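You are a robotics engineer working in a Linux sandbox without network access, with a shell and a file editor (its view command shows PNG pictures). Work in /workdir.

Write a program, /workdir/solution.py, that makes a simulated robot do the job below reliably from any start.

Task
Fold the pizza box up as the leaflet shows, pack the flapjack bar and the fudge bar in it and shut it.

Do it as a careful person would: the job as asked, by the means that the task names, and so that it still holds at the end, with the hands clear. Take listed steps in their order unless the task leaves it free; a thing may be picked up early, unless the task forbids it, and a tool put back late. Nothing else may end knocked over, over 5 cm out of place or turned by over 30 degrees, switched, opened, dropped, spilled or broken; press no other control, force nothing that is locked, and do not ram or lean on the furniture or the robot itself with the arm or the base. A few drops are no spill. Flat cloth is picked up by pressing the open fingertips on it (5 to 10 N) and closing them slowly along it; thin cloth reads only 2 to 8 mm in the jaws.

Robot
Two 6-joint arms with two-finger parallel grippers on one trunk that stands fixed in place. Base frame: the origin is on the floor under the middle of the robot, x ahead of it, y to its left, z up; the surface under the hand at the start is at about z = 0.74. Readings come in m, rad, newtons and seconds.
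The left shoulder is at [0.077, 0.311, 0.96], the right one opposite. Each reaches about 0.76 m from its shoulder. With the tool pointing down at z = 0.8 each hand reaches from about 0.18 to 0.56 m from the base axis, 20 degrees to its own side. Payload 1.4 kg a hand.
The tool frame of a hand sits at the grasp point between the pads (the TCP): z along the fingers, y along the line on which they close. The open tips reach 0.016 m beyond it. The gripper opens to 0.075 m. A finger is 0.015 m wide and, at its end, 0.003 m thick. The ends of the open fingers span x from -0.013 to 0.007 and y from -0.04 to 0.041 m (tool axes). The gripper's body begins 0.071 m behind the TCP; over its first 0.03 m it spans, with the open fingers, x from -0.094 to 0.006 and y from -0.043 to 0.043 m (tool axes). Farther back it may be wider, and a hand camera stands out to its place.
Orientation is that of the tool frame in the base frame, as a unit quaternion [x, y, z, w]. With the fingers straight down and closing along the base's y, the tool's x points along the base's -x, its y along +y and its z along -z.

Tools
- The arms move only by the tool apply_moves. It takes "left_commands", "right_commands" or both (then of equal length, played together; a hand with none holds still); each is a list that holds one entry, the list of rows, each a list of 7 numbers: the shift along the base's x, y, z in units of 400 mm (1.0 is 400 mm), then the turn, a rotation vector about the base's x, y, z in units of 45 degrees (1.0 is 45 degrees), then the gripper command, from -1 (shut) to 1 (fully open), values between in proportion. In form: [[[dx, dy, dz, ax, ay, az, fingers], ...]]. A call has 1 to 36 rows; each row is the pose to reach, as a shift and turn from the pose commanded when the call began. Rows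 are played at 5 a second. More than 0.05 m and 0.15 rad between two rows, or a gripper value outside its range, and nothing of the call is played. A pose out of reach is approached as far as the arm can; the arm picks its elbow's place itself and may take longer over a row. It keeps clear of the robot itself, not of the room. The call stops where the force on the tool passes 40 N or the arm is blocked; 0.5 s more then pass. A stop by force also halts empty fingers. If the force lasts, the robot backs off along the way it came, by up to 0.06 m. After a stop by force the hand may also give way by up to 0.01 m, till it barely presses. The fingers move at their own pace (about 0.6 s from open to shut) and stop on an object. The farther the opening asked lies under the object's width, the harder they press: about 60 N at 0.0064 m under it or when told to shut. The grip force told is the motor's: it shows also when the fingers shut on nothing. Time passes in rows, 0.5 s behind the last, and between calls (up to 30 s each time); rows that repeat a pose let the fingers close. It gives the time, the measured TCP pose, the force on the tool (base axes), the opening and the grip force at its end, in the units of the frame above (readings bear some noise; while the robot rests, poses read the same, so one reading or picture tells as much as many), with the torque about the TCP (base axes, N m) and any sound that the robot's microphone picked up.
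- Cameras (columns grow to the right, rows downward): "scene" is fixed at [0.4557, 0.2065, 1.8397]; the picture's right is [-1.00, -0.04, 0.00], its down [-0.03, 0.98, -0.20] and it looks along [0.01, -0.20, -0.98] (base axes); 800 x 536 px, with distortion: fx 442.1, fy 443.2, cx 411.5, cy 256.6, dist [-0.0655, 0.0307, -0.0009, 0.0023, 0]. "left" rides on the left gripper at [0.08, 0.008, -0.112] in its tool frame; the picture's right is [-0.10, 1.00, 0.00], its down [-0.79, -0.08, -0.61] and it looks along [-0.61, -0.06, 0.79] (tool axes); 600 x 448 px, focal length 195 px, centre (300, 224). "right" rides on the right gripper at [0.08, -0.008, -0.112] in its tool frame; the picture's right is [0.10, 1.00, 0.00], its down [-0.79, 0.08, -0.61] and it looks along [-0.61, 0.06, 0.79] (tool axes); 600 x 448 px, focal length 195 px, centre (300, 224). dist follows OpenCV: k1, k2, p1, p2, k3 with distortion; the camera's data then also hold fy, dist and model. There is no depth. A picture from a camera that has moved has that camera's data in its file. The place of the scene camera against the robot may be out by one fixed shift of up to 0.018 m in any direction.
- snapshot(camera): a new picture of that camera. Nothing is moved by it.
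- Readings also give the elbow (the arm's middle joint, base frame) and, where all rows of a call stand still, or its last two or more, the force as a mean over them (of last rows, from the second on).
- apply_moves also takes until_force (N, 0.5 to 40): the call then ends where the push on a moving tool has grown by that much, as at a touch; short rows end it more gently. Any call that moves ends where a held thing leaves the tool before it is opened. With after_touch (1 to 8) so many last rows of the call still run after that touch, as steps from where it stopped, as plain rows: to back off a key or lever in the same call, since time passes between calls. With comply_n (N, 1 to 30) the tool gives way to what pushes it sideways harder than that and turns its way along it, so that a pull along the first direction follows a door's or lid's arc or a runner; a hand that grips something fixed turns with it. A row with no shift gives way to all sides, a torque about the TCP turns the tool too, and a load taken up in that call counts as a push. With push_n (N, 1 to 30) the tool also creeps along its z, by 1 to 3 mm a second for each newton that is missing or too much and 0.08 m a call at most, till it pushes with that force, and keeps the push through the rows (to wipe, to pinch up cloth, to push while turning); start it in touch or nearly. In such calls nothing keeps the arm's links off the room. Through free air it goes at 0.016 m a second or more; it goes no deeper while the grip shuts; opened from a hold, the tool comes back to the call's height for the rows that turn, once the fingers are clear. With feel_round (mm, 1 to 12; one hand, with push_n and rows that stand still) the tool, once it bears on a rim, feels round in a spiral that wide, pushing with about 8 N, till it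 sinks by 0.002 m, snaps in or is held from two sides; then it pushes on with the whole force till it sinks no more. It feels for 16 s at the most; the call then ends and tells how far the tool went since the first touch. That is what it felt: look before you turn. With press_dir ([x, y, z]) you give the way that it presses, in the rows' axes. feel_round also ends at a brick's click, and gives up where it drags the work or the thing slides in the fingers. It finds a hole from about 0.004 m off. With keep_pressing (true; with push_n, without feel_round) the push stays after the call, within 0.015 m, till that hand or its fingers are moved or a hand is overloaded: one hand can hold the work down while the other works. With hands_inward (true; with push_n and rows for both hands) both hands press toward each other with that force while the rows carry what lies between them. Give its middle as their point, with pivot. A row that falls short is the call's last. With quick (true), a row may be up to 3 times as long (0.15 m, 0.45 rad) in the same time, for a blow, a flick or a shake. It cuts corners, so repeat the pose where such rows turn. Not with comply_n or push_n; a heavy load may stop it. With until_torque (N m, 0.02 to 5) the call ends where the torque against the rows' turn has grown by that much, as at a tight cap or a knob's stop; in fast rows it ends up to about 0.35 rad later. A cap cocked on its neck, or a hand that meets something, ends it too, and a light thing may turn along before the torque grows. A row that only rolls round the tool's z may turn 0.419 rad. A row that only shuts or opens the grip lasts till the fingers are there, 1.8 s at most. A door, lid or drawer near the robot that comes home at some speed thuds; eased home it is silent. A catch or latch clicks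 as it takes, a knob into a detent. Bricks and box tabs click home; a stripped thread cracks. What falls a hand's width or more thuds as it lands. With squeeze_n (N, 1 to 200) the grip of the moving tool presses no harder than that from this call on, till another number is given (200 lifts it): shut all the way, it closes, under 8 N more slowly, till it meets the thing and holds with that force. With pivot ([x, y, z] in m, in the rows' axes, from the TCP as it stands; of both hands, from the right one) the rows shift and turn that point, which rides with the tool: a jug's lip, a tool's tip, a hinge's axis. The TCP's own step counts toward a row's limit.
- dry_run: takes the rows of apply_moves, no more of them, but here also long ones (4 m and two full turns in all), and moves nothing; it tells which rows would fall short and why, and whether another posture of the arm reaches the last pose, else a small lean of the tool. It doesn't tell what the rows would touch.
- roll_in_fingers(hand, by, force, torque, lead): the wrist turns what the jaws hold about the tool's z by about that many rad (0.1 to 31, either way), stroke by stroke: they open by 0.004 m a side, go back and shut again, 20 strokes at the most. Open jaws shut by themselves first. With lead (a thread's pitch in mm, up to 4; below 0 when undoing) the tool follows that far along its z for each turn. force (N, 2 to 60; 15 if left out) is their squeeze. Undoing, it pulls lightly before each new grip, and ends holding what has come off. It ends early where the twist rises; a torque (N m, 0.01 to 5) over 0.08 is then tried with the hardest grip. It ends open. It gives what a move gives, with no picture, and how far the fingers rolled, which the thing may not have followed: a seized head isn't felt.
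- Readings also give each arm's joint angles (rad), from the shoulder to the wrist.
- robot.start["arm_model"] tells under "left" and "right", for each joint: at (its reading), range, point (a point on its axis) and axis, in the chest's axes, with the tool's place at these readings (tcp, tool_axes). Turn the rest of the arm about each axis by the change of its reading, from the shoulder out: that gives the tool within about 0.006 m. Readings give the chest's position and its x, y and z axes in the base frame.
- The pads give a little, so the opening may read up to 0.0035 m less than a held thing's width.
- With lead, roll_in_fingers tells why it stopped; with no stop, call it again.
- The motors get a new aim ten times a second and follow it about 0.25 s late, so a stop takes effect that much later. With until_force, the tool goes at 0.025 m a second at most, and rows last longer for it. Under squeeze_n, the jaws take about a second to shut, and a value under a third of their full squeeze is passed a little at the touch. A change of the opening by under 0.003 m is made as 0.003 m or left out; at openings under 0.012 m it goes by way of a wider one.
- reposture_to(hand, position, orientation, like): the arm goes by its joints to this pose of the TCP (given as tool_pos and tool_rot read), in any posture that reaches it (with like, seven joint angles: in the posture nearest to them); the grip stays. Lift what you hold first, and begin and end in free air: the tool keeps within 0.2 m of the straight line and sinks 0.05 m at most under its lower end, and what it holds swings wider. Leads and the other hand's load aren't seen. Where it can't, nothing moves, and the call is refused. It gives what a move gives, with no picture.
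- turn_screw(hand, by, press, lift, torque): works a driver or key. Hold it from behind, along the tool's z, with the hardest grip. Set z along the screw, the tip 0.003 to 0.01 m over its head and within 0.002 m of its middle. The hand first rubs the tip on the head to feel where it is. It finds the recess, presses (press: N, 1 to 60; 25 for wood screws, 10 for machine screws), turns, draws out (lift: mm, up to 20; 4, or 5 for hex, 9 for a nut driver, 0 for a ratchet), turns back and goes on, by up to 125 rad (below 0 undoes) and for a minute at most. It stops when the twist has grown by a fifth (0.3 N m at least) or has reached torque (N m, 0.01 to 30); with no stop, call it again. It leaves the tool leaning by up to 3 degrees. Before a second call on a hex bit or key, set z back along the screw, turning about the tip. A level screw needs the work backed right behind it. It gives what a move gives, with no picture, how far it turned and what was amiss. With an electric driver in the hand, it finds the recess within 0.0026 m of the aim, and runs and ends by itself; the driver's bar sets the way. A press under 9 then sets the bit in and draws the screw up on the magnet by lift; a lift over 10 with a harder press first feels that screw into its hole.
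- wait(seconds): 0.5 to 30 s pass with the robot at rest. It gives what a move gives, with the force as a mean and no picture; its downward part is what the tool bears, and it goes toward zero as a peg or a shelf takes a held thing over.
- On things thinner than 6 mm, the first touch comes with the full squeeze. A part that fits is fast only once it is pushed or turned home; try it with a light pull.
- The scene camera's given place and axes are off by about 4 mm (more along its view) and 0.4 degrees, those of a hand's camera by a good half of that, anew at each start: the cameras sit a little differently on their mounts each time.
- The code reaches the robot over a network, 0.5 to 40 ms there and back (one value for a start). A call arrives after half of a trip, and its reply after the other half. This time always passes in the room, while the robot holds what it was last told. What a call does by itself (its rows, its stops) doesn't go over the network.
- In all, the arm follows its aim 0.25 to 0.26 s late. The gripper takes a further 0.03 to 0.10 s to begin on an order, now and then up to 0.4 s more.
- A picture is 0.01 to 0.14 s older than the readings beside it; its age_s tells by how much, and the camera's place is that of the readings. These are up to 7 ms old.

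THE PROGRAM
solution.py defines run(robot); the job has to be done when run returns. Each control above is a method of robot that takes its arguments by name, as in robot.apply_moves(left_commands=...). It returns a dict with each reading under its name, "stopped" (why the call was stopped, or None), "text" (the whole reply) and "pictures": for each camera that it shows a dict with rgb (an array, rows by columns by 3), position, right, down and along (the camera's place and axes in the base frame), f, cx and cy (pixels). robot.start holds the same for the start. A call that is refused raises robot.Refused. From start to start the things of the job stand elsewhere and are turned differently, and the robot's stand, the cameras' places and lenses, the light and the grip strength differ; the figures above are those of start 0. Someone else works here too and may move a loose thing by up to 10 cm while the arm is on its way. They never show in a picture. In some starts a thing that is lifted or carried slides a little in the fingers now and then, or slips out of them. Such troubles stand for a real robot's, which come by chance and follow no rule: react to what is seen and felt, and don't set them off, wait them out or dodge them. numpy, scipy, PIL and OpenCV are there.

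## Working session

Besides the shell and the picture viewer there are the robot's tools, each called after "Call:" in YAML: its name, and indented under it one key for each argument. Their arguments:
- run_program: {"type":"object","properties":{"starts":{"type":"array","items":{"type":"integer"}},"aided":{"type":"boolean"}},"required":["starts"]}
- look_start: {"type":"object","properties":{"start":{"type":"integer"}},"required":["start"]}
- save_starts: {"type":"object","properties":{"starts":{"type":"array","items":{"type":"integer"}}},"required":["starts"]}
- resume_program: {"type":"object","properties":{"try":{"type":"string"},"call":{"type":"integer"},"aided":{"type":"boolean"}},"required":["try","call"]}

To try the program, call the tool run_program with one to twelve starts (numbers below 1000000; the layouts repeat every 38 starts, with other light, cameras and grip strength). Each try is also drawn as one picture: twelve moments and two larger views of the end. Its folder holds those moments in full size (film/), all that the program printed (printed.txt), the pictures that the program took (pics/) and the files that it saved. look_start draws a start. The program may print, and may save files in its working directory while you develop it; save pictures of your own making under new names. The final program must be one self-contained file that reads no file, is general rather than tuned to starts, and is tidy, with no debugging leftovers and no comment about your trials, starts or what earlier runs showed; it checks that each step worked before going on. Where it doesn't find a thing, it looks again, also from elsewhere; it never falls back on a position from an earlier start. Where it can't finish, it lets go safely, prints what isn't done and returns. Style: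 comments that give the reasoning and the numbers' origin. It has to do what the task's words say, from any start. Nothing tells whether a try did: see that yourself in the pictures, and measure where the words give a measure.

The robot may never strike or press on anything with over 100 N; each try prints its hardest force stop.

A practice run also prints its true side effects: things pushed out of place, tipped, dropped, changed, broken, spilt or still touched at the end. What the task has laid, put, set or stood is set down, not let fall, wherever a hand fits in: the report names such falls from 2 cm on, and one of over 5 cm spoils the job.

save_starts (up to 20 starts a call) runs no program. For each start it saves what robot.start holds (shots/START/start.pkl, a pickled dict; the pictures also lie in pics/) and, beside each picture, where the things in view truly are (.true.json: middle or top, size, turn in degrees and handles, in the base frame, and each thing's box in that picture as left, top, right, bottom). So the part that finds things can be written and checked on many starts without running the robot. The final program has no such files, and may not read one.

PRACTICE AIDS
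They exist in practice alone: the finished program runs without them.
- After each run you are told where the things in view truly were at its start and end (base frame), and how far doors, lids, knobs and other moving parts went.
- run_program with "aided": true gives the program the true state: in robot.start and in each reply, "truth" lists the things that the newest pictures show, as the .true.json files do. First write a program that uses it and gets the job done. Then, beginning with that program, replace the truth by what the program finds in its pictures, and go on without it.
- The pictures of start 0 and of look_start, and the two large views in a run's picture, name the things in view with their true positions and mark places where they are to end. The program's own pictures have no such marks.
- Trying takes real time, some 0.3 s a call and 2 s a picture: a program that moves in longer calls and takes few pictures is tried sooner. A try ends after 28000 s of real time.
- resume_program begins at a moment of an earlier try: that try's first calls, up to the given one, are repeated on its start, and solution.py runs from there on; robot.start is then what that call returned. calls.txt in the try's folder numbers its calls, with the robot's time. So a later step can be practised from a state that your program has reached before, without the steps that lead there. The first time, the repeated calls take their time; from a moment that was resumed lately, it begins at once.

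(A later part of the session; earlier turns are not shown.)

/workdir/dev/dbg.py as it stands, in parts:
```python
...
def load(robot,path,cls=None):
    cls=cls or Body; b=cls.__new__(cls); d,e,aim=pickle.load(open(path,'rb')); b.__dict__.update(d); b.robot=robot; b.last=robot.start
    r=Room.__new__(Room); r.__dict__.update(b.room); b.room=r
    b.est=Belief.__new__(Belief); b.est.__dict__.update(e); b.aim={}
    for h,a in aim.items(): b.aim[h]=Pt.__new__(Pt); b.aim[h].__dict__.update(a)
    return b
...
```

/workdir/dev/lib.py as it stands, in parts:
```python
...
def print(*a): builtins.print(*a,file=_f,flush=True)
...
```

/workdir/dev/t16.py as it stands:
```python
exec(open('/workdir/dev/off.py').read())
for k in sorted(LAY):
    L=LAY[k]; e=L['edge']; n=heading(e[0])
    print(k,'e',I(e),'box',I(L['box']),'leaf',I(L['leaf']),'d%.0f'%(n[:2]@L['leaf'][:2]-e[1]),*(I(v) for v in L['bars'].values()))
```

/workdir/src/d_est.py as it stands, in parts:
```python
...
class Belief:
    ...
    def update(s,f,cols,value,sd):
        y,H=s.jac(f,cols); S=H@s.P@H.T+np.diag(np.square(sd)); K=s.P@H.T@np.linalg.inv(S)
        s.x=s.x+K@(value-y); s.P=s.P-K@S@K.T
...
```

```bash
cd /workdir; cat dev/map0.log | head -50; ps aux | grep maps.py | head; python3 dev/t16.py; cat dev/e.py; cat dev/mk.sh dev/brief.sh dev/show.sh dev/ck.py; ls
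```

```text
238 (420, -44, 60) 12,12,15,13,13,7,10,12,-4,5,-3,7,-12,13,-8,6,8 13s
238 (420, 60, 105) 10,12,11,11,10,13,13,11,-4,-1,-63,-20,11,7,11,7,13 13s
238 (465, 8, 120) 10,10,14,12,12,13,13,7,-4,-1,-106,-21,0,-108,9,7,-1 13s
238 (510, -200, 75) -18,-8,13,7,12,-14,13,12,-4,10,-28,8,-100,-94,11,8,12 11s
238 (375, -200, 120) 8,9,11,11,-7,13,13,12,-6,1,8,11,-121,-121,11,2,-19 11s
238 (330, -200, 30) 13,13,14,15,13,13,-17,2,-4,9,-18,-21,-16,-15,-18,-11,-13 10s
238 (375, 60, 45) 12,12,12,14,14,11,4,11,-4,11,-18,-18,-17,1,-16,5,-19 12s
238 (375, -200, 90) -6,7,11,13,12,13,12,13,-5,-17,-7,12,-83,-80,10,6,12 12s
238 (465, -44, 60) 10,11,14,11,13,-4,11,13,-4,8,12,12,-10,13,-3,7,10 11s
238 (555, -148, 30) 10,11,13,4,-1,-17,3,-12,-16,-185,13,13,14,10,-11,4,-20 11s
238 (555, -96, 60) 6,6,14,1,10,-53,12,11,-12,7,0,13,10,8,11,5,12 12s
238 (420, -148, 30) 13,13,14,14,11,9,10,8,-13,-97,-17,-17,-13,7,-19,6,-19 11s
238 (420, 60, 120) 12,12,11,13,10,12,13,5,-4,5,-21,-20,11,-90,11,8,11 12s
238 (510, 8, 30) 10,11,13,13,10,-23,10,9,-16,-111,12,13,13,14,-16,2,-19 11s
238 (330, -44, 90) -16,13,-5,13,11,13,10,12,-4,-2,-17,-19,2,14,12,8,13 12s
238 (375, -96, 105) 10,13,11,12,12,13,13,12,-4,-0,-10,13,-0,-3,11,6,13 14s
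238 (375, 8, 105) 11,12,11,13,9,13,13,12,-4,-1,-19,12,12,2,11,8,13 14s
238 (555, 8, 105) -19,-17,11,-24,13,12,10,-35,-30,-17,-181,-21,-21,-154,9,-5,10 11s
238 (330, -200, 105) -13,9,-4,11,-13,13,12,13,-11,-4,8,13,-96,-88,12,2,-6 13s
238 (465, -200, 30) 13,13,14,10,9,8,6,2,-16,-131,-11,5,11,13,-15,7,-92 11s
238 (555, -44, 120) 5,-1,12,-66,13,13,9,-59,-4,-16,-156,-21,-107,-166,-20,-2,-126 10s
238 (420, 8, 45) 12,12,15,14,14,5,9,11,-4,10,-16,-18,-10,11,-16,5,-6 12s
agent     3919  0.0  0.0   4320  2620 ?        S    04:12   0:00 grep maps.py
0 e -46,168 box 442,-146,53 leaf 523,-356,-50 d452 533,101,121 609,224,173
1 e 0,222 box 388,-151,66 leaf 721,-183,2 d497 337,70,-144 563,134,123
2 e -45,178 box 393,-17,41 leaf 599,-305,-57 d461 594,215,-124 683,70,73
3 e -45,226 box 504,-237,59 leaf 649,-363,-38 d490 592,110,-95 674,19,-139
4 e -46,176 box 464,-81,22 leaf 580,-279,-48 d430 650,298,-121 669,141,-150
5 e 0,270 box 483,-130,52 leaf 732,-241,0 d462 450,160,-120 621,150,104
6 e 0,274 box 507,-208,119 leaf 763,-121,-10 d489 420,98,2 494,229,-23
8 e -44,232 box 397,-204,50 leaf 492,-444,-56 d430 618,-24,30 673,123,-129
9 e -45,172 box 403,-129,26 leaf 647,-292,-53 d492 570,179,94 670,77,99
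10 e -46,130 box 351,-53,70 leaf 530,-327,-34 d475 584,187,-2 717,48,-7
11 e -45,178 box 389,-167,40 leaf 516,-325,-52 d417 502,139,-36 599,2,-126
12 e -45,214 box 374,-202,47 leaf 439,-491,-32 d444 540,-28,136 672,-162,-21
13 e -45,120 box 351,-205,51 leaf 441,-335,-42 d429 459,143,-34 693,10,-80
14 e 0,175 box 317,-191,110 leaf 576,-171,6 d401 477,87,-7 516,217,120
15 e -44,222 box 424,-205,8 leaf 613,-398,-48 d494 591,108,-151 470,36,-6
16 e 0,210 box 387,-144,68 leaf 679,-142,-8 d469 295,195,30 592,143,103
17 e 0,278 box 506,-183,76 leaf 716,-248,-14 d438 348,101,-95 582,195,95
18 e -45,120 box 367,-144,20 leaf 526,-256,-40 d433 492,161,-122 583,69,-179
19 e -46,118 box 361,-73,37 leaf 528,-229,-55 d415 603,250,-25 697,121,144
20 e 1,180 box 354,-170,83 leaf 682,-155,-4 d499 369,93,178 511,202,54
21 e -45,178 box 404,-72,34 leaf 611,-308,-51 d472 610,226,-43 703,18,-155
22 e -44,122 box 326,-121,46 leaf 431,-361,-48 d438 581,-79,174 506,96,-142
23 e -45,122 box 352,-190,28 leaf 549,-317,-40 d490 534,136,-25 595,-25,1
24 e -45,122 box 280,-162,15 leaf 605,-312,-44 d526 496,137,18 640,-6,-104
25 e -45,178 box 379,-199,39 leaf 566,-331,-46 d456 485,147,31 565,117,-134
26 e -0,280 box 404,-175,85 leaf 698,-163,4 d419 431,183,121 575,191,79
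27 e -45,125 box 403,-56,55 leaf 637,-238,-31 d494 604,123,158 723,187,107
28 e -45,226 box 397,-239,55 leaf 494,-447,-48 d439 535,74,81 677,-158,107
29 e -45,172 box 406,-162,63 leaf 475,-395,-42 d443 417,118,-122 642,1,-149
30 e -44,118 box 334,-205,25 leaf 387,-382,-51 d426 423,124,145 568,81,155
31 e -46,224 box 436,-156,19 leaf 579,-394,-25 d463 579,79,-151 662,-33,-43
32 e -45,164 box 399,-108,14 leaf 601,-241,-32 d431 511,172,45 670,117,-12
33 e -45,122 box 396,-158,26 leaf 584,-225,-48 d450 558,104,-144 660,70,-165
34 e -45,122 box 268,-172,61 leaf 509,-348,-42 d484 586,119,-119 607,-99,18
35 e 0,324 box 505,-211,78 leaf 742,-329,9 d415 442,86,-58 543,187,-178
36 e -44,132 box 255,-121,42 leaf 475,-322,-54 d432 485,116,-30 537,-71,82
37 e -0,280 box 470,-183,53 leaf 765,-129,9 d486 440,118,-70 584,145,30
def run(robot):
    b=Body(robot); dice=np.random.default_rng(int(os.getcwd().split('start')[-1])); out=[]
    for h in HANDS: b.play({h:b.path(h,[rest_pose(h)])})
    def pose(h,p):
        for _ in range(200):
            R=leaning(h,p,dice.uniform(-25,45),dice.uniform(-40,40),dice.uniform(-105,105))
            if ease(inverse(h,p,R))>3: return R
    def row(h,p,R): return [*((p-b.cmd[h][0])/400).tolist(),*(rotvec(R@b.cmd[h][1].T)/(np.pi/4)).tolist(),1.0]
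    while len(out)<700:
        h=HANDS[dice.integers(2)]; g=OTHER[h]
        if len(out)%3:
            p=np.array([dice.uniform(300,520),dice.uniform(-220,220),dice.uniform(750,860)]); R=pose(g,p)
            q1=p+dice.normal(size=3)*[50,10,25]; q0=q1+heading(90*SIDE[h]+dice.uniform(-70,70))*300; S=pose(h,(q0+q1)/2)
            if R is None or S is None or q0[0]<280 or min(ease(inverse(h,q,S)) for q in np.linspace(q0,q1,5)[:4])<0: continue
            P=np.linspace(q0,q1,35); rows={g:[row(g,p,R)]*36,h:[row(h,*b.cmd[h])]+[row(h,q,S) for q in P]}; other=(p,R)
            rows[h][0]=row(h,q0+100*Z*0,S); rows[g][0]=row(g,*b.cmd[g])
        else:
            q1=np.array([dice.uniform(120,200),SIDE[h]*dice.uniform(-200,420),dice.uniform(750,880)]); q0=q1+[260,0,0]; S=pose(h,(q0+q1)/2)
            if S is None or min(ease(inverse(h,q,S)) for q in np.linspace(q0,q1,5)[:4])<0: continue
            P=np.linspace(q0,q1,35); rows={h:[row(h,q0,S)]+[row(h,q,S) for q in P]}; other=b.cmd[g]
        try: r=robot.dry_run(**{k+'_commands':[v] for k,v in rows.items()})
        except robot.Refused as e: r={'text':'REFUSED '+str(e)}
        out.append((h,P,S,other,r['text']))
    pickle.dump(out,open('dry.pkl','wb'))
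cd /workdir; cat src/[a-y]_*.py dev/dbg.py dev/e.py > solution.py; python3 -c "import ast;ast.parse(open('solution.py').read())"
cd /workdir; for d in runs/$1_*; do echo "== ${d##*start}"; grep -v '^  v[0-9]* *$' $d/out.txt; grep -A3 Error $d/printed.txt | tail -2; done
# show.sh [cols scale pattern]: log and pictures of the newest run
cd /workdir; d=$(ls -d runs/* | tail -1); cat $d/out.txt; tail -5 $d/printed.txt | cut -c1-300; f=$(ls $d/v*.jpg 2>/dev/null | tail -n ${3:-6}); [ -n "$f" ] && python3 dev/tile.py view/a.jpg ${1:-3} ${2:-0.8} $f
import sys,re,glob
d=sorted(glob.glob('/workdir/runs/%s_*'%sys.argv[1]))
for r in d:
    calls=[l.split() for l in open(r+'/calls.txt')]; out=[]
    for n,t in re.findall(r'CHECKPOINT (\S+) t ([\d.]+)',open(r+'/out.txt').read()):
        out.append('%s=%s'%(n,[c[0] for c in calls if c[0].isdigit() and abs(float(c[1])-float(t))<0.06][-1]))
    print(r.split('/')[-1],*out)
dev
pics
runs
shots
solution.py
src
start0
view
```

View /workdir/start0/pics/000_scene.png

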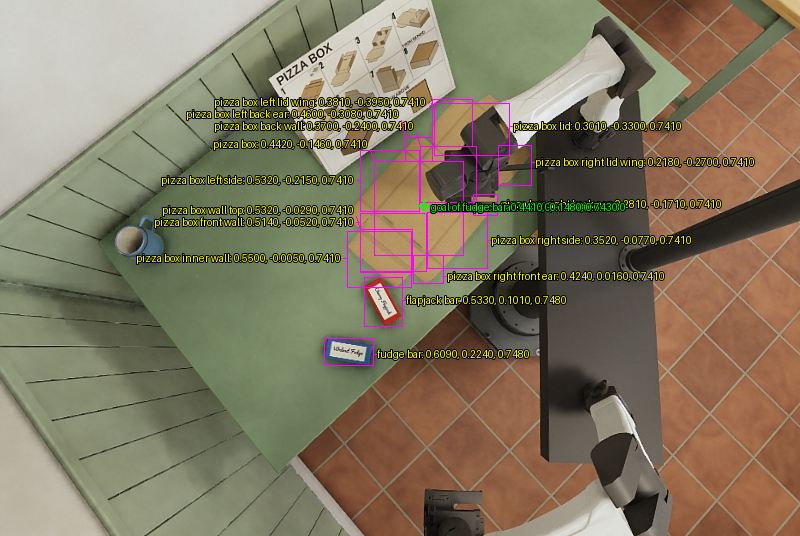

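```bash
cd /workdir; cat dev/leaf.py; ls view | head -50; ls runs | tail -30
```

```text
import pickle,cv2,numpy as np
st=pickle.load(open('shots/27/start.pkl','rb'))
im=st['pictures']['scene']['rgb'][:,:,::-1]
print({k:v for k,v in st['pictures']['scene'].items() if k!='rgb'})
print({k:v for k,v in st['pictures']['left'].items() if k!='rgb'})
cv2.imwrite('view/a.png',cv2.resize(im[0:290,150:470],None,fx=4,fy=4,interpolation=cv2.INTER_CUBIC))
a.jpg
a.png
m0.jpg
m1.jpg
m2.jpg
m3.jpg
tmpl.png
033_start26
034_start26
035_start26
036_start26
037_start26
038_start26
039_start26
040_start26
041_start26
042_start26
043_start26
044_start26
045_start26
046_start26
047_start26
048_start26
049_start26
050_start26
051_start26
052_start26
053_start26
054_start26
055_start26
056_start26
057_start26
058_start26
059_start26
060_start26
061_start26
062_start26
```

```bash
cd /workdir; python3 dev/leaf.py >/dev/null; ls runs/060_start26/pics | head -5; ls runs/057_start26/pics | wc -l
```

```text
454_left.json
454_left.png
456_scene.json
456_scene.png
458_left.json
36
```

View /workdir/view/a.png

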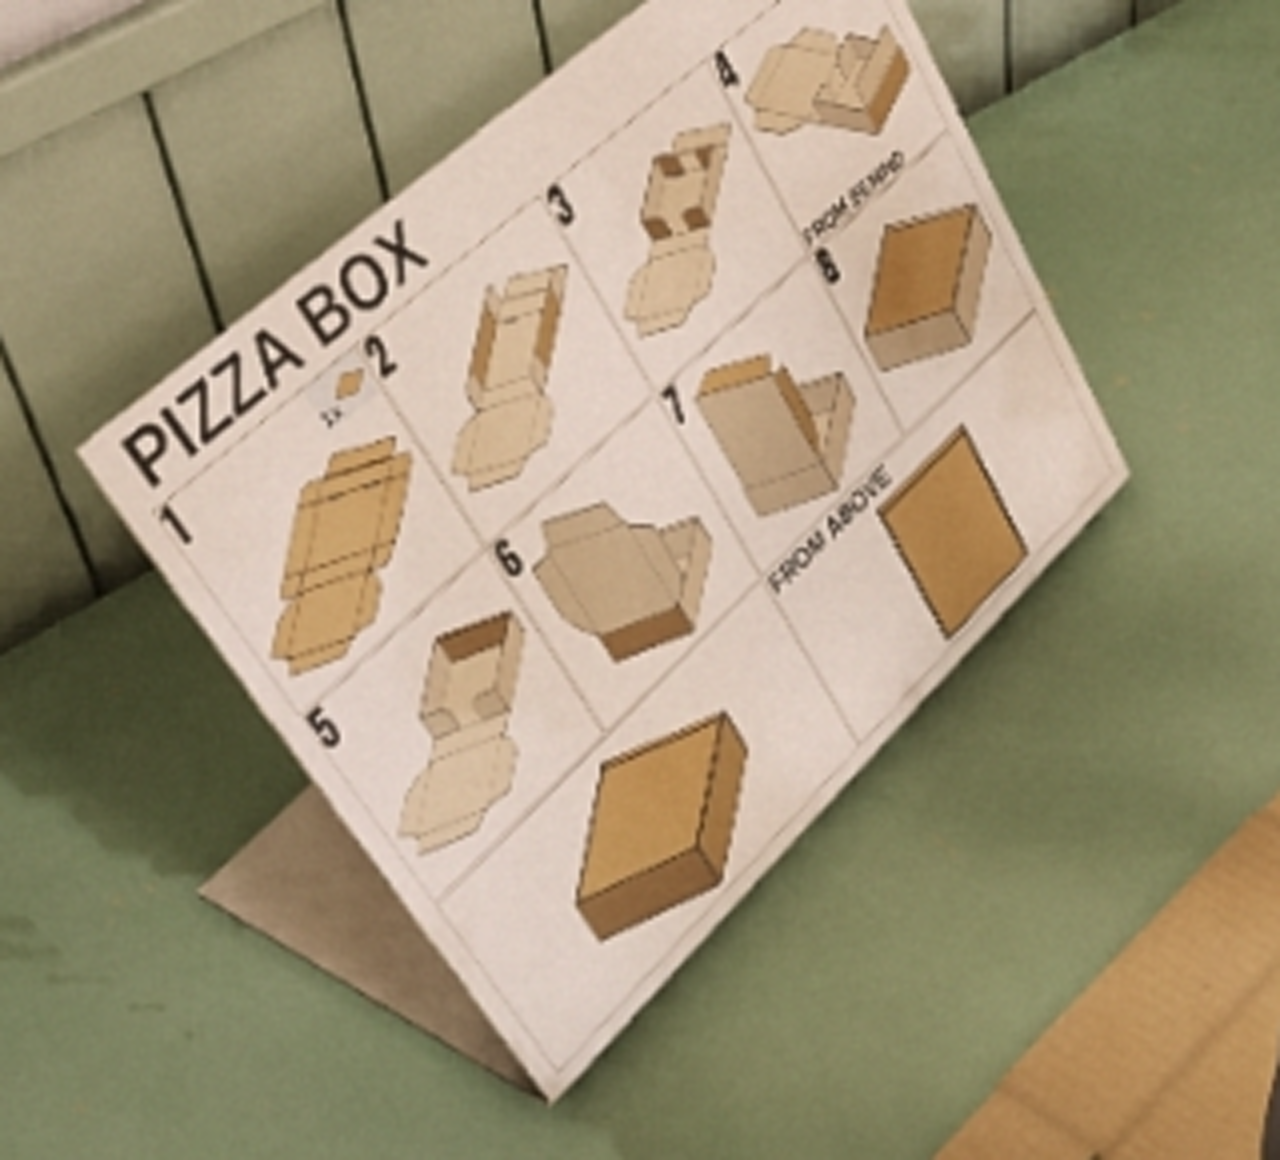

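```bash
cd /workdir; grep -n "def push_over" -B14 -A16 dev/src_old/f_fold.py | cut -c1-260; ls runs/040_start26; for n in 040 048 053; do echo == $n; [ -f runs/${n}_start26/solution.py ] && sed -n '/^def run/,$p' runs/${n}_start26/solution.py; done; sh dev/brief.sh 040 | cut -c1-170
```

```text
calls.txt
ck_nudged.pkl
ck_rolled.pkl
film.png
out.txt
printed.txt
solution.py
v01_right.jpg
v02_right.jpg
v03_right.jpg
v04_right.jpg
v05_left.jpg
v06_left.jpg
v07_left.jpg
v08_left.jpg
v09_left.jpg
v10_left.jpg
v11_left.jpg
v12_left.jpg
== 040
def run(robot):
    b=load(robot,'/workdir/runs/039_start26/ck_inner.pkl')
    for n in('side-','side+'): nudge(b,n)
    save(b,'nudged')
    roll_over(b)
    save(b,'rolled')
== 048
def run(robot):
    b=load(robot,'/workdir/runs/040_start26/ck_nudged.pkl')
    roll_over(b); save(b,'front')
    if b.clicks<2: return
    for n in('wing+','wing-','flap'): fold_flap(b,n,83); save(b,n)
== 053
def run(robot):
    b=load(robot,'/workdir/runs/049_start26/ck_over.pkl')
    for n in('bear-','bear+'): fold_ear(b,n,165,4)
    save(b,'ears'); raise_lid(b); save(b,'raised')
== 26
side- 13:r,-1,-20,-0
  v1  top=12 inner=19 side+=84 side-=75 fear+=82 fear-=80 bear+=79 bear-=79 B397,-147,90
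d36 99,21,45 r -16,-56,0 err 4,-6,3 F 2,-4,12 w35/6 | side-=92
  v2  side-=87 B384,-147,91
side+ 7:r,1,-2,-30
   !! row 19 (right hand): the force on the tool passed its limit at 4 []
   !! row 4 (right hand): the force on the tool passed its limit at 40 []
d36 99,21,45 r -4,50,0 err -2,0,2 F 1,3,14 w27/4 | side+=92 B397,-145,90
CHECKPOINT nudged t 382.6
roll 13:l,1,13,-2,-40 -30,26,4,1,-29
hold r -34,24,2 err -4,-2,-1 F 1,1,18 w0/36 | 
80 l 159,18,51 err 3,5,-7 F 4,1,-2 w0/41 | front=13 top=27 inner=33
115 l 119,17,82 err 2,4,1 F 3,-1,2 w18/0 | front=43 top=31 inner=37 side+=88 side-=85 fear+=84
148 l 79,16,81 err 2,3,2 F 4,4,3 w60/0 | front=66 top=35 inner=42 side-=83 fear+=87 fear-=85
180 l 60,15,58 err 1,1,-3 F 2,2,5 w56/1 | front=76 top=53 inner=51 fear-=92
205 l 58,15,41 err 0,2,-4 F -1,0,5 w38/4 | front=84 top=62 inner=62 side-=88 fear+=89 fear-=89
   !! row 5 (left hand): the held thing left the tool; the commanded p []
   !! row 1 (left hand): the held thing left the tool; the commanded p []
235 l 85,15,48 err 2,3,3 F 1,1,1 w21/3 | front=88 top=72 inner=81
   !!  ['left OOR: row 7 (row 7: the arm would meet the other arm; short by 0.004 m and 0.052 rad)']
270 l 78,15,30 err -6,2,4 F -2,-7,4 w12/20 | inner=99
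   !!  ['left OOR: row 1 (row 1: the arm would meet the other arm; short by 0.012 m and 0.052 rad)']
hard l 82,15,30 err -6,5,5 F 1,0,4 w9/53 | front=90 top=70 inner=109 B399,-149,90
   !!  ['left OOR: row 1 (row 1: the arm would meet the other arm; short by 0.005 m and 0.07 rad)']
  v12  front=87 top=60 inner=88
CHECKPOINT rolled t 422.0
```

```bash
cd /workdir; sh dev/brief.sh 048 | cut -c1-170; sh dev/brief.sh 053 | cut -c1-150 | tail -60
```

```text
== 26
roll -6:l,1,-34,-13,-40 -42,39,10,3,-18
hold r -47,39,1 err -5,-1,-1 F 1,1,19 w0/39 | top=12 inner=19 side+=92 side-=87 fear+=82 fear-=80 bear+=79 bear-=79 B399,-146,90
80 l 160,-31,49 err 4,4,-9 F 3,0,-3 w0/38 | front=13 top=27 inner=32
115 l 119,-30,81 err 2,4,1 F 6,5,0 w18/0 | front=45 top=30 inner=35 side+=88 side-=84 fear+=85 fear-=82
148 l 77,-32,80 err -1,2,2 F 6,6,3 w60/0 | front=71 top=33 inner=40 side-=83 fear+=88 fear-=86
180 l 58,-33,57 err 0,1,-3 F 1,2,6 w57/0 | front=80 top=50 inner=50 fear-=88
205 l 59,-34,42 err 1,1,-3 F 3,4,5 w38/0 | front=87 top=60 inner=60 side-=85 fear+=89 fear-=90
   !! row 9 (left hand): the held thing left the tool; the commanded p []
down l 92,-33,14 err 0,5,-5 F 1,-2,5 w20/2 | front=89 top=64 inner=102 side-=88
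hard l 93,-36,12 err 1,0,-5 F -5,-5,-1 w8/53 | top=65 inner=115
eased l 94,-32,1 err 5,2,-10 F 4,4,4 w9/29 | top=62 inner=117 B398,-141,90
press -4:14,34,30,-94
  v2  B399,-135,90
over r 87,13,63 err 1,-1,1 F -1,0,1 w2/0 | 
15 r 83,13,55 err 2,-5,1 F -1,3,15 w2/0 | 
30 r 81,16,47 err 0,-2,-8 F -2,5,27 w1/0 | top=78 inner=102
   !!  ['heard: click, click']
loose l 90,-32,1 err 12,3,-11 F 0,-2,5 w14/0 | top=81 inner=99
CHECKPOINT front t 433.6
wing+ -3:r,1,-269,24
catch r -267,60,-1 err 1,1,0 F 2,5,27 w66/11 | 
d22 50,30,61 r -266,57,-1 err 2,-3,2 F -1,-3,17 w50/0 | 
catch r -268,59,0 err 0,0,0 F 1,3,25 w65/15 | 
d20 50,32,60 r -267,59,-1 err 1,-3,2 F -3,-1,17 w49/0 | wing+=6
catch r -268,60,-1 err 0,0,0 F 1,5,26 w67/9 | 
d22 70,41,56 r -265,64,-3 err 3,4,1 F -2,-1,14 w41/0 | wing+=24
d27 145,46,18 r -264,81,11 err 4,26,16 F -2,2,15 w39/8 | wing+=75
  v8  wing+=40
d33 145,46,22 r -264,62,0 err 4,13,4 F -1,-3,11 w14/0 | wing+=137
  v9  wing+=80
d40 145,46,26 r -265,54,0 err 4,12,4 F -1,0,13 w16/0 | wing+=140
  v10  wing+=82
d40 145,46,26 r -266,54,0 err 2,12,4 F -1,-1,13 w16/0 | wing+=139
  v11  wing+=82
d40 145,46,26 r -266,54,0 err 2,12,5 F -2,-1,15 w18/0 | wing+=137
  v12  wing+=82
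CHECKPOINT wing+ t 563.5
wing- 13:r,1,-248,0
catch r -251,-63,1 err -3,-4,1 F -1,-6,17 w60/9 | 
d16 50,34,56 r -251,-62,-4 err -3,5,-1 F 0,6,23 w40/0 | B404,-137,92
catch r -251,-60,1 err -3,-1,1 F 0,0,17 w63/15 | 
d19 50,33,59 r -252,-58,-3 err -4,5,0 F -1,8,25 w45/0 | wing-=6
catch r -251,-59,1 err -3,0,2 F 0,-6,18 w65/13 | 
d21 70,42,55 r -252,-63,-3 err -4,-2,1 F 1,8,27 w45/0 | wing-=27
d28 145,46,19 r -256,-70,7 err -8,-16,11 F 1,2,20 w36/12 | wing-=85 B401,-137,90
  v17  wing-=49
d38 145,46,25 r -250,-44,-2 err -2,0,2 F 1,7,21 w15/0 | wing-=153
  v18  wing-=90
CHECKPOINT wing- t 630.9
flap 13:r,-1,33,-0
catch r -298,35,3 err -3,2,3 F -1,-3,18 w67/8 | 
d23 50,30,62 r -297,34,0 err -3,1,3 F -2,-2,22 w54/5 | flap=45
  v20  flap=20 B403,-129,90
d26 70,29,57 r -292,35,0 err 0,2,3 F 0,-1,22 w50/5 | flap=68
  v21  flap=32 B404,-116,89
d30 145,46,20 r -285,33,-2 err 3,0,2 F -2,-1,22 w10/0 | flap=155
  v22  flap=86
CHECKPOINT flap t 672.1
== 26
bear- 8:r,12,20,-18,19,1 0.9 hold 1,43,-50
  v1  front=90 top=80 inner=99 flap=102 side+=89 side-=89 fear+=90 bear+=78 bear-=78 wing+=92 wing-=90 B407,-120,89
gripped l 90,44,34 err 3,0,-2 F 0,-1,0 w10/10 | inner=101
  v2  fear-=90
swept r -47,-76,18 err 1,-5,3 F -2,4,1 w0/40 | bear-=172
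settled r -48,-73,15 err 0,-2,0 F 0,-2,-1 w0/40 | bear-=167
  v3  bear-=97
bear+ -10:r,4,31,-2,29,1 0.8 hold 1,55,-50
  v4  top=78
gripped l 87,54,36 err -1,-1,0 F 0,-2,2 w9/24 | inner=103
swept r -46,77,26 err 2,6,0 F 0,-3,-1 w0/40 | bear+=172
settled r -48,71,27 err 0,-1,1 F 1,2,2 w0/41 | bear+=165
  v6  bear+=95
CHECKPOINT ears t 784.9
raise -14:r,w,1,116,-13,32 wing+ 1,-35,-10
```

```bash
cd /workdir; grep -n "def nudge" -A12 runs/040_start26/solution.py | cut -c1-260; grep -n "def push_over" -B12 -A14 runs/038_start26/solution.py | cut -c1-260; sed -n '/^def run/,$p' runs/038_start26/solution.py; sh dev/brief.sh 038 | cut -c1-150;  sh dev/brief.sh 039 | cut -c1-150; sh dev/brief.sh 061 | cut -c1-150
```

```text
1058:def nudge(b,name):
1059-    r=plan_pinch(b,b.est.box(),name); log(name,fmt(r)); how=r[1]; h=how[0]
1060-    for g in HANDS: let_go(b,g)
1061-    make_way(b,OTHER[h]); b.travel(h,Jaws(b.est.box(),FLAPS[name][0],*how).pin(15,0,OPEN,up=75)); peek(b,h)
1062-    pinch_pass(b,name,how,99,14,8,hold=0.5); peek(b,h)
1063-def run(robot):
1064-    b=load(robot,'/workdir/runs/039_start26/ck_inner.pkl')
1065-    for n in('side-','side+'): nudge(b,n)
1066-    save(b,'nudged')
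1067-    roll_over(b)
1068-    save(b,'rolled')
842-    """Shut fingers against a flap's outer face: its edge bears on the finger's tapered back until the flap is the steeper of the two, then the tip bears on the flap."""
843-    face=max(angle,104+lean); tip=arc(L,angle)-arc(15,face)+arc(1.3+3*np.cos(np.radians(face-90-lean)),face-90)
844-    return J.pose(0,tip+[gap,0],lean,0,arc(push,angle+90))
845-def plan_push(b,st,name,goal,draws=100):
846-    crease,L,span=FLAPS[name]; now=st.ang[name]; cards=[Card(with_angles(st,{name:a})) for a in(now,100,goal)]
847-    def keys(h,sign,along,pitch,lean):
848-        J=Jaws(st,crease,h,sign,along,pitch); first=push_pose(J,L,now,lean,gap=10)
849-        return [(first.but(Z*45),cards[0],()),(first,cards[0],(name,)),(push_pose(J,L,100,lean),cards[1],(name,)),(push_pose(J,L,goal,lean),cards[2],(name,))]
850-    def plan(h):
851-        score,how=search(lambda *x:rate(b,h,keys(h,*x))-0.05*abs(x[2])-0.03*abs(x[1]-np.mean(span))-0.25*max(x[3]+50-now,0),[1,-1],span,(-40,40),(-30,30),draws=draws)
852-        return score,[h]+how,keys(h,*how)
853-    return with_holder(b,st,plan,(-140,130),'right',draws)
854:def push_over(b,name,goal):
855-    r=plan_push(b,b.est.box(),name,goal); log('push',name,fmt(r),'hold',I(r[2] or 0)); _,(*how,lean),hold=r; h=how[0]; crease,L,_=FLAPS[name]; take_hold(b,h,hold)
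856-    st=b.est.box(); b.travel(h,push_pose(Jaws(st,crease,*how),L,st.ang[name],lean,gap=10).but(Z*45)); peek(b,h)
857-    st=b.est.box(); J=Jaws(st,crease,*how); now=st.ang[name]; pose=lambda a,**k:push_pose(J,L,a,lean,**k); most=5.*L/53
858-    shift=follow(b,h,[pose(now,gap=10)],step=14)
859-    rows=[pose(a,push=most*min(0.3+(a-now)/70,1)) for a in np.linspace(now,goal,int((goal-now)/10)+2)]
860-    shift=follow(b,h,rows,shift*0.7,most=12); rep(b,h,'pushed'); settle(b,h,rows[-1],shift,most=14); rep(b,h,'settled'); b.wait(5)
861-    b.go(h,pose(130,push=most/2),pose(100),pose(85,gap=3),pose(85,gap=3).but(Z*50),step=14); peek(b,h)
862-# ---------------------------------------------------------------- the ears
863-SHUT=BALLS[BALLS[:,4]!=0]
864-EAR_ARM=43.
865-def ear_touch(st,name,angle,h,tilt,side,roll,low,twist):
866-    """Shut fingers against the outer face of an ear: the fingertip's place, the tool's axes, the way to push, and where on the ear they bear (from its crease, above the side's)."""
867-    su,sv=(1 if name[0]=='f' else -1),(1 if name[-1]=='+' else -1)
868-    R=rot(Z,-su*sv*twist*(angle-70))@leaning(h,st.c+st.R@[88.2*su,86.6*sv,0],tilt,side,roll)
def run(robot):
    b=load(robot,'/workdir/runs/030_start26/ck_sides.pkl')
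    for n in('side+','side-'): probe(b,n)
    save(b,'sides')
== 26
push side+ 14:r,1,0,0,-11 hold 115,-46,12,-8,-37
hold l 115,-43,-1 err 0,3,-3 F 4,3,19 w0/41 | side+=76 side-=78 B395,-141,90
  v1 FAIL 
pushed r 1,64,36 err 1,2,2 F -1,5,2 w0/36 | side+=124
9 r 1,59,27 err 1,4,-1 F 1,1,6 w0/37 | side+=137 fear+=-3 bear+=-3
9 r 1,59,27 err 1,4,-1 F 0,2,7 w0/36 | 
15 r 1,57,24 err 1,5,-1 F -2,6,15 w0/36 | side+=141 fear+=-9 bear+=-9
15 r 1,56,23 err 1,4,-2 F -1,5,13 w0/37 | side+=144 fear+=-16 bear+=-16
21 r 1,55,21 err 1,5,-1 F 1,5,18 w0/37 | side+=146 fear+=-21 bear+=-21
21 r 1,54,19 err 1,4,-3 F 1,5,17 w0/36 | side+=149 fear+=-28 bear+=-28
27 r 1,53,18 err 0,5,-2 F 0,7,24 w0/37 | side+=150 fear+=-33 bear+=-33
27 r 1,52,16 err 0,4,-4 F 0,6,21 w0/36 | side+=154 fear+=-48 bear+=-48
  v2  side+=161 fear+=-74 bear+=-74
  v3  side+=94 fear+=-37 bear+=-38
push side- 13:r,-1,0,1,15 hold 118,0,24,-11,85
hold l 124,3,0 err 6,3,-3 F 4,4,24 w0/41 | 
pushed r 1,-65,30 err 1,-2,-5 F 2,-6,0 w0/41 | side-=125
9 r 2,-61,23 err 2,-5,-7 F 1,-6,5 w0/41 | side-=136 fear-=-2 bear-=-2
9 r 2,-60,23 err 2,-5,-7 F 0,-6,4 w0/40 | 
15 r 3,-60,18 err 3,-8,-8 F -1,-6,9 w0/41 | side-=138 fear-=-5 bear-=-5
15 r 3,-60,18 err 3,-8,-8 F -1,-6,9 w0/41 | fear-=-7 bear-=-7
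21 r 3,-59,12 err 4,-8,-11 F -2,-4,16 w0/40 | side-=141 fear-=-10 bear-=-10
21 r 3,-58,12 err 4,-8,-12 F -2,-5,17 w0/40 | side-=143 fear-=-14 bear-=-14
27 r 6,-62,6 err 7,-13,-15 F -3,-7,23 w0/41 | fear-=-17 bear-=-17
27 r 6,-62,6 err 7,-13,-15 F -2,-7,22 w0/40 | side-=145 fear-=-19 bear-=-19
  v5  fear-=-22 bear-=-23
  v6  side-=87 fear-=-9 bear-=-9
CHECKPOINT sides t 242.1
== 26
bear+ 13:r,3,10,-81,24,0 0.2 hold 118,0,24,-11,85
  v1  side+=94 side-=87 fear+=-37 fear-=-9 bear+=-38 bear-=-9 B395,-141,90
swept r -57,52,17 err 2,-1,-2 F -1,-1,2 w0/41 | side+=89 bear+=142
settled r -57,52,17 err 2,-1,-2 F -1,-1,2 w0/41 | 
  v2  bear+=79
bear- 13:r,14,15,-67,29,0 0.5 hold 118,0,24,-11,85
swept r -55,-63,31 err 3,-5,4 F -1,-2,-1 w0/41 | side-=82 bear-=146
settled r -56,-58,27 err 2,0,0 F 0,-3,-1 w0/40 | bear-=141
  v4  bear-=79
fear+ 13:l,2,-4,98,30,0 0.0 hold -140,20,1,1,-15
hold r -143,23,1 err -3,3,-2 F -1,1,18 w0/41 | 
swept l 55,61,30 err -3,5,4 F 3,3,2 w0/38 | side+=84 fear+=149
settled l 56,55,27 err -2,0,0 F 2,1,1 w0/38 | fear+=146
  v6  fear+=83
fear- 13:l,35,-9,51,26,0 0.3 hold -140,20,1,1,-15
swept l 57,-65,31 err 0,-4,5 F 5,6,1 w0/38 | side-=75 fear-=142
settled l 56,-62,27 err -1,-1,1 F 0,-1,1 w0/38 | 
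  v8  fear-=80
CHECKPOINT ears t 321.8
inner 0:r,1,5,-18
catch r 138,11,0 err 3,6,0 F 3,-1,19 w64/10 | 
d6 50,42,63 r 143,8,-4 err 5,2,0 F -6,5,29 w53/8 | top=28 inner=21
  v10  top=8 inner=5 B396,-145,90
d10 69,46,62 r 142,6,-4 err 8,1,0 F -6,5,27 w51/8 | top=27 inner=42
  v11  top=12 inner=19
CHECKPOINT inner t 353.9
== 26
shift 399,-136,90 -> 400,15,90 4:s,l,-1,2,-13,0 side+ 1
  v1  front=90 top=80 inner=99 side+=89 side-=89 fear+=90 bear+=79 bear-=79 B399,-136,90
grasp l 3,88,36 err 1,1,-1 F 3,2,1 w3/16 | 
there l 150,88,37 err -2,2,0 F -4,-2,3 w3/16 | B396,10,90
CHECKPOINT moved t 451.4
scoop wing+ 10:l,-1,-213,-22,-14 hold -243,-48,-4,10,54
hold r -239,-48,1 err 4,0,-1 F 0,1,17 w0/36 | 
   !!  ['left OOR: row 23 (row 23: the arm would meet the other arm; short by 0.028 m and 0.07 rad)']
edge l -204,117,-10 err 9,-10,-8 F 3,12,6 w35/3 | 
lift l -202,116,-5 err 11,-8,-23 F -5,4,-3 w35/3 | wing+=4 B403,11,89
at85 l -197,114,7 err 16,28,-25 F 11,11,-1 w35/3 | wing+=12 B410,12,87
at130 l -194,110,-1 err 19,45,-28 F 6,13,0 w35/4 | wing+=3 B417,13,86
settled l -194,109,-1 err 19,54,-18 F 7,14,7 w35/4 | 
held l -194,109,-1 err 24,67,-23 F 7,14,7 w35/4 | 
   !!  ['left OOR: row 8 (row 8: the arm would meet the other arm; short by 0.009 m and 0.0 rad)']
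  v4  wing+=1
scoop wing- 14:r,1,-261,0,-9 hold -231,45,23,-5,-77
hold l -224,50,-3 err 7,5,-6 F 5,4,22 w0/41 | 
edge r -260,-131,-1 err 0,-4,1 F -2,-6,10 w35/2 | 
lift r -260,-124,2 err 1,-1,-16 F 1,-12,-2 w35/3 | 
at85 r -258,-79,28 err 2,7,-5 F 0,-8,-3 w34/0 | 
at130 r -261,-56,20 err 0,8,-8 F 0,-5,-1 w34/0 | 
settled r -261,-52,16 err 0,3,-1 F 0,3,1 w34/0 | 
held r -260,-52,16 err 1,13,-10 F -1,3,1 w34/0 | 
scoop flap 14:r,-1,1,-0,-9 hold -153,-6,21,-6,-51
   !!  ['right OOR: row 5 (row 5: the arm would meet the other arm; short by 0.013 m and 0.052 rad)']
   !!  ['left OOR: row 1 (row 1: the arm would meet the other arm; short by 0.013 m and 0.087 rad)']
   !!  ['the left forearm leant on something, up to 5 N']
hold l -144,-3,-2 err 8,3,-5 F 4,2,20 w0/40 | 
edge r -355,3,0 err 8,2,2 F -11,2,8 w35/5 | 
lift r -355,4,13 err 4,3,-5 F -8,-3,-2 w35/4 | lid=3
at95 r -352,3,33 err -35,2,1 F -13,-2,-1 w35/6 | lid=9
settled r -348,2,33 err -32,1,1 F -15,1,1 w35/7 | 
held r -348,2,33 err -46,2,1 F -15,1,2 w35/6 | 
  v8  lid=0
CHECKPOINT wings t 553.4
```

```bash
cd /workdir; for n in 056 057 060; do sh dev/brief.sh $n | cut -c1-170; tail -4 runs/${n}_start26/printed.txt | cut -c1-400; done; python3 - <<'E'
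import pickle,numpy as np
M={}
for k in (0,1): M.update(pickle.load(open(f'dev/map{k}.pkl','rb')))
print(len(M))
E
```

```text
== 26
bear- 13:r,3,6,-44,21,1 0.7 hold 0,20,-5,100
  v1  front=90 top=80 inner=99 side+=89 side-=89 fear+=90 fear-=90 bear+=79 bear-=79 B399,-136,90
rim l 92,4,53 err 5,4,-2 F 3,2,18 w3/0 | 
swept r -48,-71,23 err 3,-7,5 F -2,5,1 w0/41 | bear-=166
settled r -51,-65,19 err 0,-1,1 F 1,-2,0 w0/41 | bear-=158
  v3  bear-=91
bear+ 12:r,6,13,-100,29,1 0.5 hold 0,20,-5,100
swept r -48,67,25 err 3,1,0 F -1,0,0 w0/41 | bear+=163
settled r -50,66,26 err 1,0,0 F 0,3,0 w0/40 | 
  v5  bear+=95
wing- 13:r,1,-248,0
catch r -250,-65,1 err -2,-5,1 F -3,-6,17 w58/10 | 
d13 50,36,54 r -251,-64,-4 err -3,5,-1 F 0,5,20 w37/0 | 
catch r -251,-61,1 err -3,-2,1 F -2,-5,18 w65/8 | 
d21 50,32,60 r -252,-57,-4 err -4,5,-1 F 1,5,22 w41/0 | wing-=12 B404,-139,91
d24 70,36,57 r -254,-62,-1 err -6,-4,2 F 1,3,22 w50/1 | wing-=51
  v9  wing-=24
d26 110,43,38 r -255,-72,3 err -7,-16,7 F 1,1,16 w39/10 | wing-=67 B399,-139,88
  v10  wing-=40
push wing- 3:r,-1,-245,3,-7 hold -105,-12,38,-14,-48
hold l -106,-10,-4 err -1,2,-7 F 7,6,21 w0/41 | B401,-146,88
pushed r -248,-92,36 err -3,-28,7 F -1,-9,4 w0/38 | wing-=77
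settled r -247,-74,21 err -2,-24,9 F 1,-6,7 w0/39 | wing-=104
held r -247,-74,21 err -3,-37,14 F 0,-6,7 w0/38 | 
  v12  wing-=60 B405,-150,86
wing+ -6:r,-1,-285,-40
catch r -283,62,-2 err 2,3,-2 F 3,8,30 w65/15 | 
d20 50,31,60 r -283,62,0 err 2,1,3 F -1,-1,19 w50/0 | wing+=15
d24 70,33,57 r -281,66,-1 err 4,8,2 F -3,-2,15 w44/0 | wing+=22
d26 110,46,38 r -279,73,0 err 6,16,4 F -2,-1,13 w32/0 | wing+=27
d28 110,35,35 r -281,78,4 err 4,24,8 F -4,2,16 w40/13 | wing+=49
  v17  wing+=30
d29 110,32,35 r -280,78,4 err 5,25,7 F -3,1,15 w38/10 | wing+=65 B408,-145,87
  v18  wing+=38
d32 110,32,37 r -281,70,1 err 4,20,4 F -3,0,17 w32/0 | wing+=83
  v19  wing+=44
push wing+ 0:r,-1,-244,-0,-6 hold -143,65,38,16,-85
   !!  ["left OOR: row 10 (row 10: the arm would meet the robot's body; short by 0.006 m and 0.017 rad)"]
hold l -145,68,-4 err -3,3,-6 F 4,3,14 w0/41 | B409,-150,88
   !!  ['the left forearm leant on something, up to 16 N']
   !!  ['the left forearm leant on something, up to 16 N']
pushed r -252,83,22 err -7,20,-7 F -1,10,6 w0/41 | side+=92 wing+=49 B388,-138,100
settled r -252,68,7 err -8,18,-5 F -4,6,1 w0/41 | wing+=24 B374,-128,109
held r -252,67,7 err -12,30,-8 F -5,5,2 w0/41 | 
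  v21  wing+=42
flap 13:r,-1,20,-0
catch r -297,23,1 err -3,3,1 F -3,-4,19 w66/9 | 
d22 50,30,61 r -295,22,0 err 0,2,3 F -1,1,21 w58/6 | flap=48
  v23  flap=20 B370,-117,109
d26 100,46,44 r -287,22,-8 err 5,1,-4 F 2,1,22 w24/0 | flap=124
  v24  flap=62
CHECKPOINT flap t 718.0
raise 6:r,w,1,107,-0,15 wing- 1,5,-1,-100
rim l 93,4,53 err 3,2,-1 F 1,1,17 w2/0 | 
grasp r -250,-79,25 err 1,-3,2 F -2,-3,-2 w0/8 | wing-=48
20 r -243,-72,75 err -6,10,-7 F -2,-7,-2 w0/8 | 
40 r -203,-82,128 err -2,0,1 F 0,4,-2 w0/8 | 
60 r -152,-83,157 err -1,-1,0 F -1,-1,-2 w0/8 | 
80 r -94,-82,171 err 1,0,3 F -2,7,-1 w0/8 | 
held r -93,-82,171 err -2,0,4 F -2,4,-1 w0/8 | 
back r -193,-83,135 err -3,0,3 F 1,1,3 w0/8 | 
CHECKPOINT raised t 764.2
flapjack 6:l,270,1,-1,1,-16,-5
bar 0.7,432.0,180.0,122.0 431,183,121
down l 266,-154,14 err 0,1,0 F 0,0,1 w75/0 | 
grip l 267,-153,12 err 1,1,-1 F -1,-1,-1 w48/5 | 
over l 4,-35,114 err 3,-1,-2 F -7,-2,-1 w48/5 | 
set l 3,-33,15 err 2,1,0 F 1,0,2 w48/5 | 
bar 0.6,404.0,-108.0,110.0 403,-107,469
fudge -1:l,450,1,1,-2,-14,-3
  v32 FAIL 
bar 0.6,584.0,192.0,78.0 575,191,79
down l 226,-292,9 err 2,0,-3 F 4,7,2 w75/0 | 
grip l 226,-294,15 err 2,-2,3 F 0,2,1 w48/4 | 
over l 4,33,107 err 2,-1,-7 F -10,-3,0 w48/5 | 
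set l 3,33,18 err 1,-1,5 F -1,-2,4 w48/4 | 
bar 0.6,340.0,-132.0,110.0 338,-129,649
CHECKPOINT packed t 823.6
shut -8:r,-1,-0,-7,-9,-35 0,12,-3,82
rim l 96,0,52 err 7,0,-2 F 2,1,17 w3/0 | 
70 r -181,0,175 err -6,0,-14 F -2,-4,2 w0/37 | lid=71
110 r -38,1,193 err 6,1,-2 F 0,-2,-1 w0/36 | lid=26
138 r 17,2,152 err 0,2,-2 F -1,-3,2 w0/36 | 
152 r 38,3,121 err -1,3,-4 F 0,0,2 w0/36 | 
tuck 13:1,0,-1,-29
CHECKPOINT 152 t 857.3
   !!  ['left OOR: row 13 (row 13: the arm would meet the other arm; short by 0.006 m and 0.0 rad)']
   !!  ['left OOR: row 3 (row 3: the arm would meet the other arm; short by 0.004 m and 0.0 rad)']
   !!  ['left OOR: row 1 (row 1: the arm would meet the other arm; short by 0.009 m and 0.0 rad)']
on l 2,0,142 err 247,0,-22 F 7,-2,3 w0/41 | 
   !!  ['right OOR: row 1 (row 1: the arm would meet the other arm; short by 0.03 m and 0.035 rad)']
stop r 6,2,99 err 102,2,70 F -4,0,3 w0/36 | 
151,88 l -6,0,136 err 227,-1,-29 F 6,1,0 w0/41 | 
24,114 l 95,-46,187 err 25,-46,91 F -3,-2,1 w0/41 | 
17,114 l 105,-41,159 err 31,-41,82 F 0,0,1 w0/40 | 
9,110 l 109,-43,136 err 31,-43,82 F 0,2,1 w0/41 | 
home l 138,-43,96 err 76,-44,41 F -1,0,2 w0/41 | 
held l 138,-43,96 err 77,-44,40 F 0,0,2 w0/41 | 
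== 26
  v1  front=90 top=76 inner=103 flap=102 side+=89 side-=89 fear+=90 fear-=90 bear+=95 bear-=97 wing+=92 B409,-121,90
rim l 93,3,53 err 3,1,-2 F 4,3,18 w3/0 | 
  v2  wing-=90
down r -349,5,9 err -4,5,-4 F 2,4,2 w0/41 | flap=8
  v3  flap=35
raise 10:r,w,1,108,-15,1 wing- 0,20,-5,100
grasp r -251,-80,25 err 1,1,0 F 0,4,0 w3/12 | 
20 r -244,-76,71 err -7,6,-11 F 1,4,-4 w3/10 | top=79 inner=100 back=10 TILT3
40 r -216,-80,127 err -14,2,0 F -4,0,-3 w3/11 | top=80 inner=99 back=21 lid=6 wing-=89 TILT7
60 r -161,-81,161 err -9,1,4 F -3,7,-3 w3/11 | back=48 TILT5
80 r -100,-81,172 err -6,1,4 F -5,6,-2 w3/11 | back=73 TILT4
held r -100,-82,172 err -15,2,4 F -4,5,-2 w3/11 | lid=5 TILT4
  v5 FAIL TILT4
back r -185,-80,134 err 3,0,1 F 1,-1,0 w3/11 | back=44 lid=6 B410,-126,90
  v6 FAIL lid=-2
CHECKPOINT raised t 845.1
flapjack 5:l,270,1,-1,-2,-27,-5
  v7 FAIL back=25
bar 0.7,432.0,184.0,120.0 431,183,121
down l 309,-20,14 err 1,-1,0 F 1,3,3 w75/0 | 
grip l 311,-17,12 err 3,2,-2 F 1,3,-1 w48/7 | 
over l 3,-29,114 err 4,5,-2 F 8,7,-2 w48/6 | 
set l -2,-32,16 err 0,2,2 F 0,-1,1 w48/6 | 
bar 0.6,444.0,-136.0,90.0 444,-127,450
fudge 1:l,450,-1,-1,-0,-15,-3
  v10 FAIL 
bar 0.6,576.0,188.0,80.0 575,191,79
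down l 319,-163,14 err 1,-1,2 F -1,-1,1 w75/0 | 
grip l 321,-161,14 err 2,1,2 F 1,6,1 w47/6 | 
   !! row 8 (left hand): the held thing left the tool; the commanded p []
over l -4,33,114 err -4,-1,-1 F 0,0,-1 w32/0 | 
set l -7,32,21 err -7,-2,8 F 1,0,1 w32/0 | 
bar 0.0,-100.0,-800.0,178.0 376,-126,450
CHECKPOINT packed t 896.0
shut -2:r,-1,-2,-3,-32,-35 0,7,-10,62
rim l 93,1,52 err 3,1,-2 F -1,-2,14 w3/1 | 
70 r -161,-1,185 err 4,1,-4 F 1,1,-1 w0/37 | back=16 lid=-4
110 r -44,-1,192 err 0,0,-2 F -2,-1,-1 w0/37 | 
138 r 17,-1,158 err 0,0,4 F -1,0,2 w0/36 | 
152 r 38,-3,125 err -1,-2,0 F 0,0,1 w0/36 | 
tuck 13:1,0,-2,-30
CHECKPOINT 152 t 930.2
   !!  ['left OOR: row 14 (row 14: the arm would meet the other arm; short by 0.011 m and 0.0 rad)']
   !!  ['left OOR: row 1 (row 1: the arm would meet the other arm; short by 0.003 m and 0.0 rad)']
   !!  ["left OOR: row 2 (row 2: the arm can't take that pose from this posture; short by 0.005 m and 0.0 rad)"]
on l -4,6,130 err 273,5,10 F 7,1,7 w0/41 | 
   !!  ['right OOR: row 1 (row 1: the arm would meet the other arm; short by 0.005 m and 0.0 rad)']
stop r 4,4,100 err 100,6,70 F -3,-2,-2 w0/36 | 
   !!  ["left OOR: row 5 (row 5: the arm can't take that pose from this posture; short by 0.004 m and 0.017 rad)"]
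164,88 l 1,16,116 err 255,16,-14 F 2,0,4 w0/40 | 
   !!  ["left OOR: row 6 (row 6: the arm can't take that pose from this posture; short by 0.004 m and 0.0 rad)"]
   !!  ["left OOR: row 9 (row 9: the arm can't take that pose from this posture; short by 0.003 m and 0.0 rad)"]
24,114 l 46,12,77 err -24,11,-19 F -5,-6,0 w0/41 | 
17,114 l 64,5,72 err -10,5,-4 F 0,-1,1 w0/41 | 
9,110 l 69,3,49 err -8,3,-4 F -2,-3,1 w0/41 | 
  v16  B410,-108,91
home l 54,-2,17 err 11,-2,-38 F 2,4,8 w0/41 | 
held l 53,-2,17 err 10,-2,-38 F 3,3,10 w0/41 | 
== 26
  v1  front=90 top=80 inner=99 back=25 lid=-2 flap=36 side+=89 side-=89 bear+=95 bear-=97 wing+=92 wing-=90 B410,-126,90
shut 13:r,-1,-0,-17,-40 0,7,-1,48
  v2  fear+=90
rim l 95,2,54 err 3,-1,-1 F 0,1,9 w3/1 | 
under r -294,0,33 err 2,1,-4 F -4,-3,-1 w0/37 | 
40 r -248,-1,112 err 2,0,3 F -3,-3,-1 w0/37 | back=40 lid=0 flap=43
70 r -158,-2,172 err 0,-1,0 F -3,-4,0 w0/36 | back=66 lid=5
115 r -65,-2,128 err -5,-1,0 F -3,-1,3 w0/36 | back=91 lid=20
138 r -36,-1,109 err -3,-1,1 F -4,0,4 w0/36 | lid=45
159 r -17,-1,83 err 0,-1,0 F -2,-1,3 w0/36 | lid=69 flap=38
tuck 14:1,-0,-5
CHECKPOINT 159 t 933.3
on l 106,0,112 err -1,0,0 F -2,-4,0 w0/41 | 
0.5 l 92,1,95 err 1,1,5 F 7,6,0 w0/41 | flap=61
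1 l 74,2,91 err 3,2,7 F 9,8,-1 w0/41 | back=86 lid=75 flap=93 bear+=91 bear-=91
in l 78,1,63 err 0,1,14 F 1,1,1 w0/41 | lid=84 flap=99 bear+=89 bear-=89
in r -14,-2,69 err -4,-4,0 F -3,-1,4 w0/37 | 
deeper r -13,-2,63 err -4,-4,1 F -2,0,5 w0/36 | lid=88 flap=90
home r -12,-2,52 err -4,-4,-1 F -2,2,12 w0/37 | back=89 lid=93 flap=86
held r -12,-2,52 err -4,-4,-1 F -1,1,12 w0/36 | 
63
```

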